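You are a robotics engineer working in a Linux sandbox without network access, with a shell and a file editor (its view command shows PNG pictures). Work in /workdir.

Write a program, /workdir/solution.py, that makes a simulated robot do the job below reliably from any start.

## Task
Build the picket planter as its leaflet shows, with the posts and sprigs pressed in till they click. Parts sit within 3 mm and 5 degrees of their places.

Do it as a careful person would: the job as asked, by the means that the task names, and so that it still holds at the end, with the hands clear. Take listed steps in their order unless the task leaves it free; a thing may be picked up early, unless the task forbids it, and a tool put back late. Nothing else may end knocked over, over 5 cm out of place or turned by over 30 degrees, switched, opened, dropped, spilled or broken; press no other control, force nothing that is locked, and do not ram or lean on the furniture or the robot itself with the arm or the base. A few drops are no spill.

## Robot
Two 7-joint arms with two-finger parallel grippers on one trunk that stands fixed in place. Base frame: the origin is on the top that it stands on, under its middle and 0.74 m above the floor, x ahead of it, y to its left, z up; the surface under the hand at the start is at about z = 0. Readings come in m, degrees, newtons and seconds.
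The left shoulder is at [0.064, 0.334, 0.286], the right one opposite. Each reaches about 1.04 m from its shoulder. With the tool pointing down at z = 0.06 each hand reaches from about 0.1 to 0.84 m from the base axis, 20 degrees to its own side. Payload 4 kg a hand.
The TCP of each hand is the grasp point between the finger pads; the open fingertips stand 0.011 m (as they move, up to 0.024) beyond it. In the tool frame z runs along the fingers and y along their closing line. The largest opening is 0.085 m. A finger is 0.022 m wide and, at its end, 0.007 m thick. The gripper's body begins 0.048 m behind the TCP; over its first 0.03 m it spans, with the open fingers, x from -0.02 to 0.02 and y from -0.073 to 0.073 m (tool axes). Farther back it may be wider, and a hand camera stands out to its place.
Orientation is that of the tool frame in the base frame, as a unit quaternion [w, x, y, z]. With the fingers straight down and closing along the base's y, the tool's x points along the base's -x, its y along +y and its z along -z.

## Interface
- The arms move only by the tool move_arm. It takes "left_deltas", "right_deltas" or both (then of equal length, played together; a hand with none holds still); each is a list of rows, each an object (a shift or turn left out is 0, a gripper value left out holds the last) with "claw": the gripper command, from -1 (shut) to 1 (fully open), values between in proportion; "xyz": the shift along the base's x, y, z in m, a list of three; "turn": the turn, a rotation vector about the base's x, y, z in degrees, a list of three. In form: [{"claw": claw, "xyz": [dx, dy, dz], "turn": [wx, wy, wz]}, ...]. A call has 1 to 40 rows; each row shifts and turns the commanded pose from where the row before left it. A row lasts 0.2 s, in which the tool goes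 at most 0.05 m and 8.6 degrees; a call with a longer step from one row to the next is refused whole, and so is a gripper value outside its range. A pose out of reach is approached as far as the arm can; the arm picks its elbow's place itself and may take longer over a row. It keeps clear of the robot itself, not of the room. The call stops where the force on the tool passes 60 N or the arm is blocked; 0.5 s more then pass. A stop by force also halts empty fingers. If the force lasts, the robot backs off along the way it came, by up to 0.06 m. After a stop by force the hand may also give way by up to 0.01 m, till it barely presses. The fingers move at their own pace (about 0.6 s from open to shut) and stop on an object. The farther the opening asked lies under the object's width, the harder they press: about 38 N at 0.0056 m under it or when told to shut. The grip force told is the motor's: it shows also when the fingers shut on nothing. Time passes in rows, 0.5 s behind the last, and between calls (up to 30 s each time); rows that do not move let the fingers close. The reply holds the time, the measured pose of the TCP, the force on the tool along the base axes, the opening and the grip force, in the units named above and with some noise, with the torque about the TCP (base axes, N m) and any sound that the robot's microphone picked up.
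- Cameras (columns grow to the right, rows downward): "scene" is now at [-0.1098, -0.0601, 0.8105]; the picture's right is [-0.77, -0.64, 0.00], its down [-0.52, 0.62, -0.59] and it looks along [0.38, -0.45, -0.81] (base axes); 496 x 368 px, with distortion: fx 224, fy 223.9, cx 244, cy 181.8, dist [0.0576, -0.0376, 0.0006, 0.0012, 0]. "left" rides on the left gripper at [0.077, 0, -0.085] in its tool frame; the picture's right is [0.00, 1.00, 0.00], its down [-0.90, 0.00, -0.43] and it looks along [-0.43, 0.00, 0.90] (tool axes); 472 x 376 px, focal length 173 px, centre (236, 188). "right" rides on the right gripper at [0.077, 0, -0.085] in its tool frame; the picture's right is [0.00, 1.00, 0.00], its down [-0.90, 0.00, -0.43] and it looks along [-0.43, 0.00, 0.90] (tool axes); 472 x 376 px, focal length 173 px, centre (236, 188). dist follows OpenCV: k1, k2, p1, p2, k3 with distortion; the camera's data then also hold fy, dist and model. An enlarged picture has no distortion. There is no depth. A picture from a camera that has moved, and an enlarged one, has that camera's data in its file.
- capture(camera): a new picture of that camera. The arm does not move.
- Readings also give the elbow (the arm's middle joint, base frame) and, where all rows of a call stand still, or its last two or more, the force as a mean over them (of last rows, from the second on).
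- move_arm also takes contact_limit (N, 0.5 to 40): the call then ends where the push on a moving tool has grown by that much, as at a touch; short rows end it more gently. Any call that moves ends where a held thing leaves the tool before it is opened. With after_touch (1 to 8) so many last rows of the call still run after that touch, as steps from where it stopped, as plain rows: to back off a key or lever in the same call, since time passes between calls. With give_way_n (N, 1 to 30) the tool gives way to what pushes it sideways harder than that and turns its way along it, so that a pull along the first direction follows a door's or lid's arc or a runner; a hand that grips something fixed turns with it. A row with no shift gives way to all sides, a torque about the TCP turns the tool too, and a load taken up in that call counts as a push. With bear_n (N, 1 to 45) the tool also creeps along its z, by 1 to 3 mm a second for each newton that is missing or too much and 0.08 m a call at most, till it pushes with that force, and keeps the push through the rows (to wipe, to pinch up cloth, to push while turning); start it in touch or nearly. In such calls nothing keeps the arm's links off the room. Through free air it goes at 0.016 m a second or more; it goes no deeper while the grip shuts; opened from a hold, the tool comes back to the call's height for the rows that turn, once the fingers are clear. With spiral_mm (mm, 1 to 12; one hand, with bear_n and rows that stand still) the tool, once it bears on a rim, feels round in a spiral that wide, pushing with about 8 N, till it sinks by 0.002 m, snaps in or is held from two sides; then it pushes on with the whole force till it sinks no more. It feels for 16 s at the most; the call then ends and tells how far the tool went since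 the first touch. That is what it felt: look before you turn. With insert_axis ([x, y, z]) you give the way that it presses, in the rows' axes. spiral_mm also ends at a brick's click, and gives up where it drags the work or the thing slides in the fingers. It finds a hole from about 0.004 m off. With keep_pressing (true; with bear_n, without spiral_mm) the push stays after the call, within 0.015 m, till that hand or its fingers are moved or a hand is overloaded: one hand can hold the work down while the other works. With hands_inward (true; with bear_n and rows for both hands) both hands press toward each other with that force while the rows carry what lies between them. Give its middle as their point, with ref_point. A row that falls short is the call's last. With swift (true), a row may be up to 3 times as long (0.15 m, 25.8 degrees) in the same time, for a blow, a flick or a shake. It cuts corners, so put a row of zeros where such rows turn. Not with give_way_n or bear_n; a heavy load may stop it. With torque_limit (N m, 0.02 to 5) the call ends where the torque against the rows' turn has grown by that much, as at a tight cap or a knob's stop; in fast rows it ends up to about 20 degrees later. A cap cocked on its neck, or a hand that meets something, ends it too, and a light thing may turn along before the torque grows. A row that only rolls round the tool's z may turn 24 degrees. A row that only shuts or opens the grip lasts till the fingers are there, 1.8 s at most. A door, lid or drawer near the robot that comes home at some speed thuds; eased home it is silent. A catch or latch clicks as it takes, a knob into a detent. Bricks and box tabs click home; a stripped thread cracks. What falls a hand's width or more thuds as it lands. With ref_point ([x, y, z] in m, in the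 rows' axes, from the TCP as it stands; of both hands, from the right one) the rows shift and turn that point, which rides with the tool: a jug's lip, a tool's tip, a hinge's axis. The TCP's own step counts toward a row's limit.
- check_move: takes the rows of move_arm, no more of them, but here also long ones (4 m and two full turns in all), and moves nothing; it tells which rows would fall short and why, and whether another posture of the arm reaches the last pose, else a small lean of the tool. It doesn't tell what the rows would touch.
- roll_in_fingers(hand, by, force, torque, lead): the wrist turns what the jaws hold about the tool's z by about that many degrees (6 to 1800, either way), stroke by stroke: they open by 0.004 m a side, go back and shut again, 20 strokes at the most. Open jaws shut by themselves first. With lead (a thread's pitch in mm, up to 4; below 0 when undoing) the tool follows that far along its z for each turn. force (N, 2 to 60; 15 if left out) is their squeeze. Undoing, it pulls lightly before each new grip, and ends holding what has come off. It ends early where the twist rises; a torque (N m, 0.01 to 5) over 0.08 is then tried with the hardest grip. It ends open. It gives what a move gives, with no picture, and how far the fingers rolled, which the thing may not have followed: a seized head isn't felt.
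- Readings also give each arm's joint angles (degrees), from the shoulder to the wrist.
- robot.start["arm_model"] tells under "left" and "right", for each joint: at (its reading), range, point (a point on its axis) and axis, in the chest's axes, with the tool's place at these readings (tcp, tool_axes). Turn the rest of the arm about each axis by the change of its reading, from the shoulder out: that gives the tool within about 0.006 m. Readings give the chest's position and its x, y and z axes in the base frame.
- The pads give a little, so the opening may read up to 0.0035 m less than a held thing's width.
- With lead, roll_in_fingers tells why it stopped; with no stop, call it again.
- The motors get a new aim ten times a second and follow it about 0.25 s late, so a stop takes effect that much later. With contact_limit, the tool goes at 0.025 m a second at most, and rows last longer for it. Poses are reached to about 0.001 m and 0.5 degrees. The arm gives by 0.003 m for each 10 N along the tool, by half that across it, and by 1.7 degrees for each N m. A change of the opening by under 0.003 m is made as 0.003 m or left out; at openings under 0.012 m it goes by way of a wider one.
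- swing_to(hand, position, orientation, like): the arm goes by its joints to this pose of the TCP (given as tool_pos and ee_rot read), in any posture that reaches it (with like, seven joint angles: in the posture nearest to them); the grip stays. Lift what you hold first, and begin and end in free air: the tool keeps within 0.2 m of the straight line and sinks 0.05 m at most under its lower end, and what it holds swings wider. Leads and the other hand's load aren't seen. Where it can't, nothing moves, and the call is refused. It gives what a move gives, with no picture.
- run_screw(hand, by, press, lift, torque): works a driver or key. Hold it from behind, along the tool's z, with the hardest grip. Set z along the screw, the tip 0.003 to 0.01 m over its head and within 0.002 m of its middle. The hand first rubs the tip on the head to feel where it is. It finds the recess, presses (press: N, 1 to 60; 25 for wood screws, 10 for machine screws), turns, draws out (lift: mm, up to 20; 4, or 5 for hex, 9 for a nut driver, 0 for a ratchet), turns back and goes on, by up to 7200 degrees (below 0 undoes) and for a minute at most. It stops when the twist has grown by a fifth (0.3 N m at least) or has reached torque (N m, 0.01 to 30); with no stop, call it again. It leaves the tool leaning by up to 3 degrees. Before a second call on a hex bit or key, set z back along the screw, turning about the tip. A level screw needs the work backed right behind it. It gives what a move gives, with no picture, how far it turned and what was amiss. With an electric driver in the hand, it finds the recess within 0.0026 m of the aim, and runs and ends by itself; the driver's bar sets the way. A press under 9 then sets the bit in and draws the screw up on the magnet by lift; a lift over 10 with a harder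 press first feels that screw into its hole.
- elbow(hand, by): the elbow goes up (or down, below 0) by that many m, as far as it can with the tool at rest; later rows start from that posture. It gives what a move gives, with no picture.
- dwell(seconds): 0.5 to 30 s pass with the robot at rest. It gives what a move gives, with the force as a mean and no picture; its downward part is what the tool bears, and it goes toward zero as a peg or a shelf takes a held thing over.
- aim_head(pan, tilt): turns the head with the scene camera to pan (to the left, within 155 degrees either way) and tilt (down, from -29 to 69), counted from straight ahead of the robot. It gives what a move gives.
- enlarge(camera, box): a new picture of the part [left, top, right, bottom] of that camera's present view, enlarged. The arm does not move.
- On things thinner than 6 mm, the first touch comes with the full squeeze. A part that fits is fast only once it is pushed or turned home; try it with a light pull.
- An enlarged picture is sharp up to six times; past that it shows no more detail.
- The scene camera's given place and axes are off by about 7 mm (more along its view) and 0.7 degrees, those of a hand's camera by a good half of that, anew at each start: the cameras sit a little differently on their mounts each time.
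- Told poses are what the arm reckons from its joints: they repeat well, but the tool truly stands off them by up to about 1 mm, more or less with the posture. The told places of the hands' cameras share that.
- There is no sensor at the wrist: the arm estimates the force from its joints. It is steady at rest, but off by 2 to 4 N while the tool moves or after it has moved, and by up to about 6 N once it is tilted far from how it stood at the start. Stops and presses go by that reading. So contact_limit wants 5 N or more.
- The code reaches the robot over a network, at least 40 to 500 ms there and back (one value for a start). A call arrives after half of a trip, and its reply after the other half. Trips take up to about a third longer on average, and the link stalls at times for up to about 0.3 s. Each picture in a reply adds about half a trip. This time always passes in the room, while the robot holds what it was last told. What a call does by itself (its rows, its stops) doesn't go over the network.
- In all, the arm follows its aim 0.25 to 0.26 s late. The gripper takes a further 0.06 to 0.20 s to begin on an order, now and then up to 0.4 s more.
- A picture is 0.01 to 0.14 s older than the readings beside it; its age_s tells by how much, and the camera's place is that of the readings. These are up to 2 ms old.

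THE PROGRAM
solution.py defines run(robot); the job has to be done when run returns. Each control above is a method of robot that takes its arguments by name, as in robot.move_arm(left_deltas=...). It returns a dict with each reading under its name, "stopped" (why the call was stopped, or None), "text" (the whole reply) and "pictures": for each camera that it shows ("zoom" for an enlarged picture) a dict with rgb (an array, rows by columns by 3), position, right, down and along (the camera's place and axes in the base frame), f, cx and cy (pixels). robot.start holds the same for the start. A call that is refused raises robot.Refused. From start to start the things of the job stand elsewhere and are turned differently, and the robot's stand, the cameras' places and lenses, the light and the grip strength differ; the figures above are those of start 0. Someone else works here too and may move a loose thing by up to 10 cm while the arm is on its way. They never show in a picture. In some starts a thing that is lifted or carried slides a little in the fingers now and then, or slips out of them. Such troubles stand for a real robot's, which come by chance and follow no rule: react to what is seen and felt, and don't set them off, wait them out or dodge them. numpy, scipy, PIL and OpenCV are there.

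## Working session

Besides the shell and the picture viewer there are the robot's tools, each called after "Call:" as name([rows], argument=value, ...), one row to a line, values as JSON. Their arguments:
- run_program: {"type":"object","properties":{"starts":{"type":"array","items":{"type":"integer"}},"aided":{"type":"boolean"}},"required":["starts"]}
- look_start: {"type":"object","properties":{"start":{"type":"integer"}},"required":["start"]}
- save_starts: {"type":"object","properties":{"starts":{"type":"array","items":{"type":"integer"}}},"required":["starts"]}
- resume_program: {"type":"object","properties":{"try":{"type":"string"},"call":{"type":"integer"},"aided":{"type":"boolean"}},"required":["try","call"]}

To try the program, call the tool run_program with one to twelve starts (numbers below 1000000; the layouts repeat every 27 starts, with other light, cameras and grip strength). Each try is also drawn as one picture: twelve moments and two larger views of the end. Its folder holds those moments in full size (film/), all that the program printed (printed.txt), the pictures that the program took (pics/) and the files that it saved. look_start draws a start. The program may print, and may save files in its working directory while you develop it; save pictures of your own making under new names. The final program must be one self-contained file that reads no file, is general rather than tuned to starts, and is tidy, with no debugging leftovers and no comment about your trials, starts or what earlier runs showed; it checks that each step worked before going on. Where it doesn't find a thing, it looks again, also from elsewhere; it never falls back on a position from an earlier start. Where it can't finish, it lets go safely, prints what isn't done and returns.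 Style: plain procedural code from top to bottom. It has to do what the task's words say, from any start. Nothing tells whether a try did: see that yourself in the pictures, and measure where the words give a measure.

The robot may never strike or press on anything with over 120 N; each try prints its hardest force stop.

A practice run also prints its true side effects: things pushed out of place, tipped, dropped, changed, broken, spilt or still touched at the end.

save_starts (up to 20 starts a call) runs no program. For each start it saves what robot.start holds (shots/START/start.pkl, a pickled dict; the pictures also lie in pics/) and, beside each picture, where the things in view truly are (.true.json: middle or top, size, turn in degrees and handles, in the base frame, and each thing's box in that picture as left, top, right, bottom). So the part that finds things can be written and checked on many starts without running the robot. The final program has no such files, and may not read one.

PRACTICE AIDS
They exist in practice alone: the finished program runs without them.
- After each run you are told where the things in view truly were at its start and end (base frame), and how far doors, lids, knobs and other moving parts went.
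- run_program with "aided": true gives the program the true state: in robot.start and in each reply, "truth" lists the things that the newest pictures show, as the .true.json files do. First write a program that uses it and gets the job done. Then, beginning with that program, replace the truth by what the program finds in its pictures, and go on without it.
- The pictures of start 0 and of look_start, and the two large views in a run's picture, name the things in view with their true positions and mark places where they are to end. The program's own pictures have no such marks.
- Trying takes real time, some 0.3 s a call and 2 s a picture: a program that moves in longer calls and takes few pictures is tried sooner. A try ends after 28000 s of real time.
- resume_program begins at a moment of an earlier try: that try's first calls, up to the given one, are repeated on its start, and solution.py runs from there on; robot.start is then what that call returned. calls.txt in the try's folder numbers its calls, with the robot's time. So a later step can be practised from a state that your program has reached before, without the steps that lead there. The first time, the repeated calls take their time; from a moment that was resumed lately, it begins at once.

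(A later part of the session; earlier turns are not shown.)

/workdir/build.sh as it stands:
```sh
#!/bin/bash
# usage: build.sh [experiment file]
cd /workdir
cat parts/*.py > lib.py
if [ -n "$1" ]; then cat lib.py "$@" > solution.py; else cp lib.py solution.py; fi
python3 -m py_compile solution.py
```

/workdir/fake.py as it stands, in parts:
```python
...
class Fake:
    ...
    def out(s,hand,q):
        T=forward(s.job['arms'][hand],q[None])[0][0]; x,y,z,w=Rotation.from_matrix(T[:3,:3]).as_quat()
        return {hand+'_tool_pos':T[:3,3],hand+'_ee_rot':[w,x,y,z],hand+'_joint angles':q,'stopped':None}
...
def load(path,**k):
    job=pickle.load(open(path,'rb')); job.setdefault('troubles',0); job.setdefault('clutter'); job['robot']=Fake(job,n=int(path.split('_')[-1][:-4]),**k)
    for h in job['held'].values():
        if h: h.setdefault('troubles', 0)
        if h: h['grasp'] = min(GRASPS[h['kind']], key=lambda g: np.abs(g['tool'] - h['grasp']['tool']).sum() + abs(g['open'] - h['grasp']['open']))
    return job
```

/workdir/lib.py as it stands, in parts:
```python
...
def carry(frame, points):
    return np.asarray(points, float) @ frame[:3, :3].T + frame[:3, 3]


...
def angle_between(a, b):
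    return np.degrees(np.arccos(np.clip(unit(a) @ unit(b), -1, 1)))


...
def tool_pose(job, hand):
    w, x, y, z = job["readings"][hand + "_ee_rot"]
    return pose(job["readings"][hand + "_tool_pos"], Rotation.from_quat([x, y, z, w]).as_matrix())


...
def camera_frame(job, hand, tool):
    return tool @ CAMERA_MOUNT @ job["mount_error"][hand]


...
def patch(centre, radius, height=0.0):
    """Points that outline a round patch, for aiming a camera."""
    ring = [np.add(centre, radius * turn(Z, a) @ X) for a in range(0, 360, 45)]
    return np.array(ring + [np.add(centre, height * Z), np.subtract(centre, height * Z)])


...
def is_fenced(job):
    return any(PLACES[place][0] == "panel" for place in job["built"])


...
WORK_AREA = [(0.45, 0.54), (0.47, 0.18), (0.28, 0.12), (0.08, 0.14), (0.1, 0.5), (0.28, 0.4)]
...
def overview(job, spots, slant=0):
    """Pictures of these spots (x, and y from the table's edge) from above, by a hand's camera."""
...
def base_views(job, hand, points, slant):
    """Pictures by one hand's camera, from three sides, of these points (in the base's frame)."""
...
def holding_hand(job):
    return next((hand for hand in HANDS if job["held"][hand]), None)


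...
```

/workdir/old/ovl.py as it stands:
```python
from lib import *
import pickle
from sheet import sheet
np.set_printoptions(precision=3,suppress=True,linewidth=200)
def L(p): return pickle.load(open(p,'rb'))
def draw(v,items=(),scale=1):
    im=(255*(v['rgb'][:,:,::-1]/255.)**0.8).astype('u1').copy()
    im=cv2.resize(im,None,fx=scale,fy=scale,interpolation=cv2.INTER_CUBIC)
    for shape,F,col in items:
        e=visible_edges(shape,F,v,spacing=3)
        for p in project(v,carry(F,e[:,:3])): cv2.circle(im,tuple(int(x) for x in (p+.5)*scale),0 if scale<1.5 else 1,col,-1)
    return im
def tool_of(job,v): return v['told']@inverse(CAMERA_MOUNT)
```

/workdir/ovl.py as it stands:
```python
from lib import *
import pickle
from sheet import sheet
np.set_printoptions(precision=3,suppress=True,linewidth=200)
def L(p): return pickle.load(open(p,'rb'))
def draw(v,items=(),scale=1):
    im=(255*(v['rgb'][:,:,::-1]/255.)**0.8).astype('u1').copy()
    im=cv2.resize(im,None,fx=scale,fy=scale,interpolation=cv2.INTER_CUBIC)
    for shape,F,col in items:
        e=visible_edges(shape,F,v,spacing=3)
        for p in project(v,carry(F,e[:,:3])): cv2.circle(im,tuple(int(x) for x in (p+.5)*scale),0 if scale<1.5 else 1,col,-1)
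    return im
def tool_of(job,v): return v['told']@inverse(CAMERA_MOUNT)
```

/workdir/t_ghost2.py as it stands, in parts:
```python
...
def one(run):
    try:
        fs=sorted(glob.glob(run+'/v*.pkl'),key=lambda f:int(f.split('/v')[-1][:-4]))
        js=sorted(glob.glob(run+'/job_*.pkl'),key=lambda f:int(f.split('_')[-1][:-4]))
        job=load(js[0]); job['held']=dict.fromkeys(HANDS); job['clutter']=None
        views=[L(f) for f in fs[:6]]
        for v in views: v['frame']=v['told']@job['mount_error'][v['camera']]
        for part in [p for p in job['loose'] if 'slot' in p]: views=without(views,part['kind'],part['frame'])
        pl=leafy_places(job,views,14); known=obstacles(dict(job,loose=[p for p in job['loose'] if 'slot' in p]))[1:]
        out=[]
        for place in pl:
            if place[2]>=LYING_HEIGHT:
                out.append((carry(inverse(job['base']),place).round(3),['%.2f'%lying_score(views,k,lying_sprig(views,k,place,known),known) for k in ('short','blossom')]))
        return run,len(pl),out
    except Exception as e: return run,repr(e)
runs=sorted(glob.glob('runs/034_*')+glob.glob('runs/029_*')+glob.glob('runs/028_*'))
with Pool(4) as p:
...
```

```bash
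cd /workdir && cat parts/40_cam.py parts/30_move.py
```

```text
# ---------------------------------------------------------------- cameras
# A view is a picture with its camera: "frame" (x right, y down, z along; in the base frame), f, cx, cy and rgb.

PICTURE = np.array([472, 376])
HAND_F = 172.7
CAMERA_MOUNT = pose((0.077, 0, -0.085), turn(Y, -25.5) @ np.column_stack([Y, -X, Z]))


def camera_frame(job, hand, tool):
    return tool @ CAMERA_MOUNT @ job["mount_error"][hand]


def make_view(job, camera, picture):
    rot = Rotation.from_matrix(np.column_stack([picture["right"], picture["down"], picture["along"]])).as_matrix()
    told = pose(picture["position"], rot)
    rgb, f, cx, cy = picture["rgb"], picture["f"], picture["cx"], picture["cy"]
    if "dist" in picture:
        lens, plain = (np.array([[f, 0, cx], [0, fy, cy], [0, 0, 1]]) for fy in (picture["fy"], f))
        rgb = cv2.undistort(rgb, lens, np.array(picture["dist"]), None, plain)
    view = {"camera": camera, "told": told, "frame": told @ job["mount_error"][camera],
            "rgb": rgb, "f": f, "cx": cx, "cy": cy}
    view["free_range"] = free_range(view, robot_balls(job))
    return view


def robot_balls(job):
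    """The whole robot, for what it hides."""
    balls = [ball_row((0, 0, 0.06), (-0.14, 0, 0.78), 0.026, 30),
             ball_row((-0.06, 0, 0.035), (0.065, 0, 0.035), 0.04, 6)]
    for hand, arm in job["arms"].items():
        foot = arm["points"][0] * [1, 1, 0]
        balls += [ball_row(foot, foot + arm["points"][1, 2] * Z, 0.05, 12),
                  arm_balls(arm, joint_angles(job, hand)[None], finger_balls(opening(job, hand)) + [0, 0, 0, 0.001])[0]]
    return np.vstack(balls)


def free_range(view, balls):
    """For every fourth pixel, how far the camera sees before one of the balls is in the way."""
    height, width = view["rgb"].shape[:2]
    rays = sight(view, np.dstack(np.meshgrid(np.arange(0, width, 4), np.arange(0, height, 4))) + 1.5)
    centres = balls[:, :3] - view["frame"][:3, 3]
    along = rays @ centres.T
    chord = balls[:, 3] ** 2 - (centres ** 2).sum(1) + along ** 2
    entry = along - np.sqrt(np.maximum(chord, 0))
    return np.where((chord > 0) & (entry > 0.012), entry, 9).min(-1).astype(np.float32)


def project(view, points):
    local = (np.asarray(points) - view["frame"][:3, 3]) @ view["frame"][:3, :3]
    return view["f"] * local[..., :2] / np.maximum(local[..., 2:], 1e-3) + [view["cx"], view["cy"]]


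def sight(view, pixels):
    """Unit directions from the camera through the pixels."""
    flat = (np.asarray(pixels, float) - [view["cx"], view["cy"]]) / view["f"]
    return unit(np.concatenate([flat, np.ones(flat.shape[:-1] + (1,))], -1) @ view["frame"][:3, :3].T)


def in_picture(view, pixels, border=3):
    rows, columns = np.divide(view["rgb"].shape[:2], 2)
    return (abs(pixels[..., 0] - columns) < columns - border - 1) & (abs(pixels[..., 1] - rows) < rows - border - 1)


def lookup(view, points):
    """The rows and columns of the points in a view, and which of them are in the picture and not behind the robot."""
    pixels = project(view, points)
    inside = in_picture(view, pixels, 1)
    columns, rows = np.moveaxis(np.where(inside[..., None], pixels + 0.5, 0).astype(int), -1, 0)
    away = points - view["frame"][:3, 3]
    in_front = np.einsum("...i,...i", away, away) < view["free_range"][rows // 4, columns // 4] ** 2
    return rows, columns, inside & in_front


def enlarged(job, camera, low, high):
    bounds = [int(v) for v in (*np.floor(low), *np.ceil(high))]
    return make_view(job, camera, command(job, "enlarge", camera=camera, box=bounds)["pictures"]["zoom"])


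def close_up(job, hand, points, border=0.012):
    """An enlarged picture from a hand's camera that holds these points."""
    wide = {"frame": camera_frame(job, hand, tool_pose(job, hand)),
            "f": HAND_F, "cx": PICTURE[0] / 2, "cy": PICTURE[1] / 2}
    pixels = np.clip(project(wide, points), 0, PICTURE)
    pad = HAND_F * border / np.linalg.norm(np.mean(points, 0) - wide["frame"][:3, 3])
    size = PICTURE * np.clip(((np.ptp(pixels, axis=0) + 2 * pad) / PICTURE).max(), 1 / 6, 0.99)
    low = np.clip((pixels.min(0) + pixels.max(0) - size) / 2, 0, PICTURE - size)
    return enlarged(job, hand, low, low + size)


def sample(image, pixels, outside=0):
    """Values of an image at (sub)pixel places."""
    flat = np.clip(np.asarray(pixels, np.float32).reshape(-1, 2), -9, 9999)
    grid = np.zeros((len(flat) // 1000 + 1, 1000, 2), np.float32)
    grid.reshape(-1, 2)[:len(flat)] = flat
    values = cv2.remap(image, grid, None, cv2.INTER_LINEAR, borderValue=(outside,) * 4)
    return values.reshape(-1, *image.shape[2:])[:len(flat)].reshape(*np.shape(pixels)[:-1], *image.shape[2:])


def tints(rgb, blur=0.8):
    """Red over green, green over blue (both as logarithms) and brightness."""
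    red, green, blue = np.moveaxis(np.log(cv2.GaussianBlur(rgb.astype(np.float32), (0, 0), blur) + 6), -1, 0)
    return red - green, green - blue, (red + green + blue) / 3


def aiming_tool(job, hand, eye, target, top, row=-16):
    """The tool pose that puts the hand's camera at eye, with the target that many degrees from the picture's middle."""
    camera = pose(eye, axes_along(target - eye, top) @ np.column_stack([Y, -X, Z]) @ turn(X, row))
    return camera @ inverse(camera_frame(job, hand, np.eye(4)))


def in_plain_sight(eye, points, solids):
    """Whether no solid lies between the eye and each of the points."""
    points = np.atleast_2d(points)
    path = eye + np.linspace(0.12, 0.93, 22)[:, None, None] * (points - eye)
    return gaps(np.concatenate([path, np.zeros(path.shape[:-1] + (1,))], -1), solids, 0.001).min(0) > 0


def outlooks(job, hand, points, distance, unlike=(), slant=0, toward=(), avoid=(), screens=()):
    """Postures from which the hand's camera sees the points, best first.

    The view is wanted at about `slant` degrees from the vertical, or else from one of the directions `toward`,
    well apart from the views in `unlike`, past the solids in `screens`, and with the arm clear of those in `avoid`."""
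    arm, target = job["arms"][hand], np.mean(points, 0)
    blinds = other_arm(job, hand) + column(arm) + POLE + list(screens)
    solids = obstacles(job) + other_arm(job, hand) + list(avoid)
    own_balls = np.vstack([WRIST_BALLS, carried_balls(job, hand)])
    choices = []
    slanted = [(tilt, a + tilt) for tilt in (13, 26, 39, 52, 65) for a in range(0, 360, 45 if tilt < 20 else 30)]
    for tilt, around in [(0, 0)] + slanted:
        way = turn(Z, around) @ turn(Y, tilt) @ Z
        if any(angle_between(way, view["frame"][:3, 3] - target) < 22 for view in unlike):
            continue
        amiss = min((angle_between(way, wish) for wish in toward), default=abs(tilt - slant))
        if amiss > 50:
            continue
        for stretch in (1, 1.25, 1.6):
            eye = target + stretch * distance * way
            hidden = 1 - in_plain_sight(eye, points, blinds).mean()
            for top in range(0, 360, 45):
                choices.append((amiss / 45 + 0.8 * (stretch - 1) + 4 * hidden, eye, turn(Z, top) @ X))
    tools = np.array([aiming_tool(job, hand, eye, target, top) for _, eye, top in choices])
    costs = np.array([cost for cost, _, _ in choices]) + 2 * variety(job, len(choices))
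    costs += turn_angles(tool_pose(job, hand), tools) / 600
    for view in unlike:
        if view["camera"] == hand:
            costs += 0.5 * np.maximum(0, tools[:, :3, 1] @ view["frame"][:3, 0]) ** 2
    clear = gaps(place_balls(tools, own_balls), solids + column(arm)).min(1) > 0.02
    found = []
    for k in np.flatnonzero(clear)[np.argsort(costs[clear])]:
        if len(found) >= 4 and costs[k] - 0.9 > sorted(cost for cost, _ in found)[0] or len(found) >= 25:
            break
        joints, merit = ranked_postures(job, hand, [tools[k]], solids)
        for q, worth in zip(joints[:2], merit):
            links = arm_solids(arm, q, np.empty((0, 4)))[2:4]
            hidden = 1 - in_plain_sight(choices[k][1], points, links).mean()
            found.append((costs[k] - worth + 4 * hidden + np.abs(q - joint_angles(job, hand)).sum() / 1500, q))
    return [q for _, q in sorted(found, key=lambda choice: choice[0])[:5]]


def look_at(job, hand, points, distance, **wishes):
    """Brings a hand's camera to where it sees the points, and takes an enlarged picture of them."""
    swing(job, hand, outlooks(job, hand, points, distance, **wishes))
    return close_up(job, hand, points)


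def patch(centre, radius, height=0.0):
    """Points that outline a round patch, for aiming a camera."""
    ring = [np.add(centre, radius * turn(Z, a) @ X) for a in range(0, 360, 45)]
    return np.array(ring + [np.add(centre, height * Z), np.subtract(centre, height * Z)])


# ---------------------------------------------------------------- moving

def command(job, control, **arguments):
    """Calls one of the robot's controls and keeps its readings."""
    reply = getattr(job["robot"], control)(**arguments)
    job["readings"].update({key: value for key, value in reply.items() if key.startswith(HANDS)})
    job["clicked"] |= "snap" in str(reply.get("heard"))
    if "left the tool" in str(reply.get("stopped")) and holding_hand(job):
        command(job, "dwell", seconds=1.5)
        raise Trouble("the part has left the fingers")
    return reply


def tool_pose(job, hand):
    w, x, y, z = job["readings"][hand + "_ee_rot"]
    return pose(job["readings"][hand + "_tool_pos"], Rotation.from_quat([x, y, z, w]).as_matrix())


def joint_angles(job, hand):
    return np.array(job["readings"][hand + "_joint angles"], float)


def opening(job, hand):
    return job["readings"][hand + "_opening"]


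def force(job, hand):
    return np.array(job["readings"][hand + "_contact_force"])


def carried_balls(job, hand):
    """The fingers and what they hold, roughly, in the tool frame."""
    balls = rough_finger_balls(opening(job, hand))
    held = job["held"][hand]
    return balls if held is None else np.vstack([balls, place_balls(held["grip"], MODELS[held["kind"]]["balls"])])


def other_arm(job, hand):
    other = OTHER[hand]
    return arm_solids(job["arms"][other], joint_angles(job, other), carried_balls(job, other))


def both_columns(job):
    return [solid for arm in job["arms"].values() for solid in column(arm)]


def crowds_other_arm(job, hand, tools, width, least=0.015):
    """Whether the hand, at these poses, is so near the other arm's shoulder that the robot won't swing that arm."""
    return gaps(place_balls(tools, hand_balls(width)), column(job["arms"][OTHER[hand]])).min(-1) < least


def variety(job, count):
    """Chance costs that grow with each trouble, so that a step that failed is tried in another way."""
    return job["rng"].uniform(0, min(0.35 * job["troubles"], 1.2), count)


def swing_once(job, hand, joints):
    target = forward(job["arms"][hand], joints[None])[0][0]
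    x, y, z, w = Rotation.from_matrix(target[:3, :3]).as_quat().tolist()
    reply = command(job, "swing_to", hand=hand, position=target[:3, 3].tolist(), orientation=[w, x, y, z],
                    like=joints.tolist())
    job["aim"][hand] = tool_pose(job, hand) if reply["stopped"] else target
    if reply["stopped"]:
        raise Trouble(f"the {hand} arm was stopped on its way: {reply['stopped']}")


def is_plain_swing(arm, start, end):
    """Whether the robot takes this joint move as it is: the tool keeps near its line, and nothing sinks much."""
    tools, points, _ = forward(arm, np.linspace(start, end, 11))
    places, heights = tools[:, :3, 3], points[:, [3, 5], 2]
    first, last = places[0, 2], places[-1, 2]
    stray = np.linalg.norm(places - np.linspace(places[0], places[-1], 11), axis=1).max()
    sink = np.minimum(heights[0] - max(first - last, 0), last + 0.15) - heights
    return stray < 0.12 and places[:, 2].min() > min(first, last) - 0.03 and sink.max() < 0.04


def swing_straight(job, hand, goal):
    """A straight joint move, in as many pieces as the robot needs; tells whether the arm kept to it."""
    arm, line = job["arms"][hand], np.linspace(joint_angles(job, hand), goal, 25)[1:]
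    longest = len(line)
    while len(line):
        start = joint_angles(job, hand)
        count = next((k for k in range(min(longest, len(line)), 1, -1) if is_plain_swing(arm, start, line[k - 1])), 1)
        try:
            swing_once(job, hand, line[count - 1])
        except job["robot"].Refused:
            if count == 1 or np.abs(line[count - 1] - start).max() < 10:
                return False
            longest = count // 2
            continue
        if np.abs(joint_angles(job, hand) - line[count - 1]).max() > 20:
            return False
        line = line[count:]
    return True


def swing(job, hand, goals):
    """Takes the arm, on a clear way, to the first of these postures that it can get to."""
    crowding = [side for side in HANDS if crowds_other_arm(job, side, tool_pose(job, side), opening(job, side))]
    if crowding == [OTHER[hand]]:
        park(job, OTHER[hand])
    arm, solids = job["arms"][hand], obstacles(job) + other_arm(job, hand)
    wall_room = arm["points"][3, 1] - ELBOW_RADIUS - (job["edge"] - WALL_GAP)
    for detour, margin in ((0, 0.025), (0, 0.015), (15, 0.02), (30, 0.015), (45, 0.01)):
        for goal in goals:
            start, balls = joint_angles(job, hand), carried_balls(job, hand)
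            stops = [start, goal]
            if detour:
                stops.insert(1, roomy_posture(arm, (start + goal) / 2, detour, balls, solids, job["rng"]))
            ways = [find_way(arm, a, b, balls, solids, job["rng"], min(margin, wall_room - 0.005))
                    for a, b in zip(stops, stops[1:])]
            if None not in ways and all(swing_straight(job, hand, corner) for corner in itertools.chain(*ways)):
                return
    raise Trouble(f"the {hand} arm found no clear way")


def ranked_postures(job, hand, poses, solids=None):
    """Postures for going through the poses, the best and nearest first."""
    if solids is None:
        solids = obstacles(job) + other_arm(job, hand)
    joints, merit = rate_postures(job["arms"][hand], poses, solids)
    order = np.argsort(np.abs(joints - joint_angles(job, hand)).sum(1) / 1500 - merit)
    return joints[order], merit[order]


def go_to(job, hand, poses, solids=None):
    """Swings to the first pose, in a posture that suits the poses after it."""
    joints, _ = ranked_postures(job, hand, poses, solids)
    swing(job, hand, joints[:5])


def glide(job, hand, target, step=0.03, **options):
    """Moves the tool straight to a pose. job["aim"] follows the pose that the arm is told to hold."""
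    start = job["aim"][hand]
    shift, spin = target[:3, 3] - start[:3, 3], rotation_between(start[:3, :3], target[:3, :3])
    count = min(40, len(tool_line(start, target, step, 6)))
    row = {"xyz": (shift / count).tolist(), "turn": (spin / count).tolist()}
    reply = command(job, "move_arm", **{hand + "_deltas": [row] * count}, **options)
    tool = tool_pose(job, hand)
    if reply["stopped"]:
        share = np.clip((tool[:3, 3] - start[:3, 3]) @ shift / max(shift @ shift, 1e-9), 0, 1)
        target = pose(start[:3, 3] + share * shift, turn(spin, share) @ start[:3, :3])
    short_by = np.linalg.norm(tool[:3, 3] - target[:3, 3]) - 0.0004 * np.linalg.norm(force(job, hand))
    job["aim"][hand] = tool if short_by > 0.004 else target
    return reply


def travel(job, hand, target, step=0.03, **options):
    """Glides through free air, and checks that the tool got there."""
    reply = glide(job, hand, target, step, **options)
    if reply["stopped"] or job["aim"][hand] is not target:
        raise Trouble(f"the {hand} hand did not get through: {reply['stopped'] or 'out of reach'}")


def creep(job, hand, target):
    """A short move, reckoned from where the tool is measured to be; it makes up for the joints' friction."""
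    job["aim"][hand] = tool_pose(job, hand)
    travel(job, hand, target)


def claw_for(width):
    return float(np.clip(2 * width / FULL_OPENING - 1, -1, 1))


def set_fingers(job, hand, width):
    return command(job, "move_arm", **{hand + "_deltas": [{"claw": claw_for(width)}]})
```

```bash
cd /workdir && cat > t_bv.py <<'EOF'
from ovl import *
from fake import load
import lib,glob,time,sys
from multiprocessing import Pool
lib.close_up=lambda job,hand,points,*a: {'camera':hand,'frame':camera_frame(job,hand,tool_pose(job,hand))}
lib.without=lambda views,*a: views
def one(run):
    js=sorted(glob.glob(run+'/job_*.pkl'),key=lambda f:int(f.split('_')[-1][:-4]))
    seen={}; out=[]
    for j in js[::-1]:
        job=load(j,say=False)
        key=holding_hand(job)
        if not is_fenced(job) or key in seen or len(job['built'])==15: continue
        seen[key]=1; job['troubles']=1
        try:
            lib.overview(job,WORK_AREA[-1:])
        except Trouble as e: out.append((key,'overview: '+str(e))); continue
        try:
            v=lib.base_views(job,"left" if job["held"]["right"] else "right",patch(0.13*Z,0.12,0.11),35)
            c=carry(job['base'],0.13*Z)
            out.append((key,[int(angle_between(w['frame'][:3,3]-c,Z)) for w in v]))
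        except Trouble as e: out.append((key,'FAIL '+str(e)))
    return run,out
runs=sorted(glob.glob('runs/034_*')+glob.glob('runs/029_*')+glob.glob('runs/028_*'))
with Pool(2) as p:
    for r in p.imap(one,runs): print(r,flush=True)
EOF
time python3 t_bv.py
```

```text
('runs/028_start1', [('left', [38, 26, 38]), ('right', [39, 39, 13]), (None, [38, 26, 38])])
('runs/028_start19', [('right', [39, 51, 26]), ('left', [39, 39, 38]), (None, [38, 25, 38])])
('runs/028_start21', [('right', [26, 39, 52]), (None, [39, 38, 38]), ('left', [39, 38, 25])])
('runs/028_start23', [('right', [39, 26, 26]), (None, [39, 39, 26]), ('left', [26, 39, 26])])
('runs/028_start26', [('left', [38, 39, 26]), ('right', [38, 39, 52]), (None, [38, 39, 38])])
('runs/028_start3', [('left', [38, 39, 26]), ('right', [39, 26, 13]), (None, [38, 38, 38])])
('runs/028_start4', [('right', [26, 52, 52]), ('left', [38, 26, 25]), (None, [25, 26, 52])])
('runs/028_start6', [(None, [39, 39, 26]), ('left', [38, 39, 25])])
('runs/029_start29', [('left', [26, 38, 38]), ('right', [39, 26, 65]), (None, [38, 38, 39])])
('runs/029_start32', [('right', [39, 26, 52]), ('left', [39, 38, 38]), (None, [38, 38, 26])])
('runs/029_start35', [('right', [39, 39, 65]), ('left', [26, 25, 38]), (None, [38, 39, 26])])
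('runs/029_start36', [('right', [39, 38, 25]), ('left', [39, 39, 39]), (None, [38, 39, 25])])
('runs/029_start37', [('left', [25, 25, 25]), ('right', [39, 39, 13]), (None, [38, 38, 38])])
('runs/029_start38', [('right', [39, 39, 26]), ('left', [38, 39, 25]), (None, [39, 38, 26])])
('runs/029_start39', [('right', [39, 26, 52]), ('left', [25, 38, 38]), (None, [38, 39, 38])])
('runs/029_start41', [('left', [39, 38, 25]), ('right', [39, 38, 25]), (None, [26, 25, 26])])
('runs/029_start42', [('right', [38, 52, 26]), (None, [39, 39, 39]), ('left', [39, 39, 26])])
('runs/029_start44', [('left', [26, 38, 38]), ('right', [39, 26, 52]), (None, [26, 39, 25])])
('runs/029_start45', [('right', [39, 26, 26]), ('left', [26, 38, 26]), (None, [38, 39, 38])])
('runs/029_start47', [('left', [38, 39, 25]), ('right', [38, 39, 39]), (None, [38, 39, 26])])
('runs/034_start27', [('left', [39, 25, 39]), ('right', [26, 38, 51]), (None, [25, 38, 39])])
('runs/034_start28', [('left', [26, 39, 39]), ('right', [39, 51, 26]), (None, [39, 38, 25])])
('runs/034_start30', [('left', [39, 39, 25]), ('right', [39, 26, 26]), (None, [39, 38, 25])])
('runs/034_start31', [('left', [38, 26, 26]), ('right', [39, 26, 52]), (None, [25, 38, 26])])
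('runs/034_start33', [('right', [39, 39, 25]), ('left', [38, 38, 38]), (None, [39, 39, 26])])
('runs/034_start34', [('right', [39, 38, 26]), ('left', [39, 38, 25]), (None, [26, 25, 38])])
('runs/034_start40', [(None, [25, 38, 39]), ('left', [38, 38, 25]), ('right', [38, 39, 38])])
('runs/034_start43', [('right', [39, 38, 25]), ('left', [26, 25, 25]), (None, [39, 26, 26])])
('runs/034_start49', [('left', [39, 39, 25]), ('right', [39, 52, 26]), (None, [38, 26, 38])])
('runs/034_start51', [('left', [26, 39, 38]), ('right', [39, 26, 65]), (None, [25, 39, 38])])
('runs/034_start52', [('left', [38, 25, 26]), ('right', [39, 38, 26]), (None, [26, 38, 39])])
('runs/034_start72', [(None, [38, 38, 39]), ('right', [26, 39, 52]), ('left', [38, 39, 26])])
real	0m51.976s
user	1m38.906s
sys	0m1.101s
```

```bash
cd /workdir && ./build.sh && rm -rf parts_047 && cp -r parts parts_047 && cp solution.py final_047.py && md5sum solution.py
```

```text
15c65f73178d2850c86bc74cf170e789  solution.py
```

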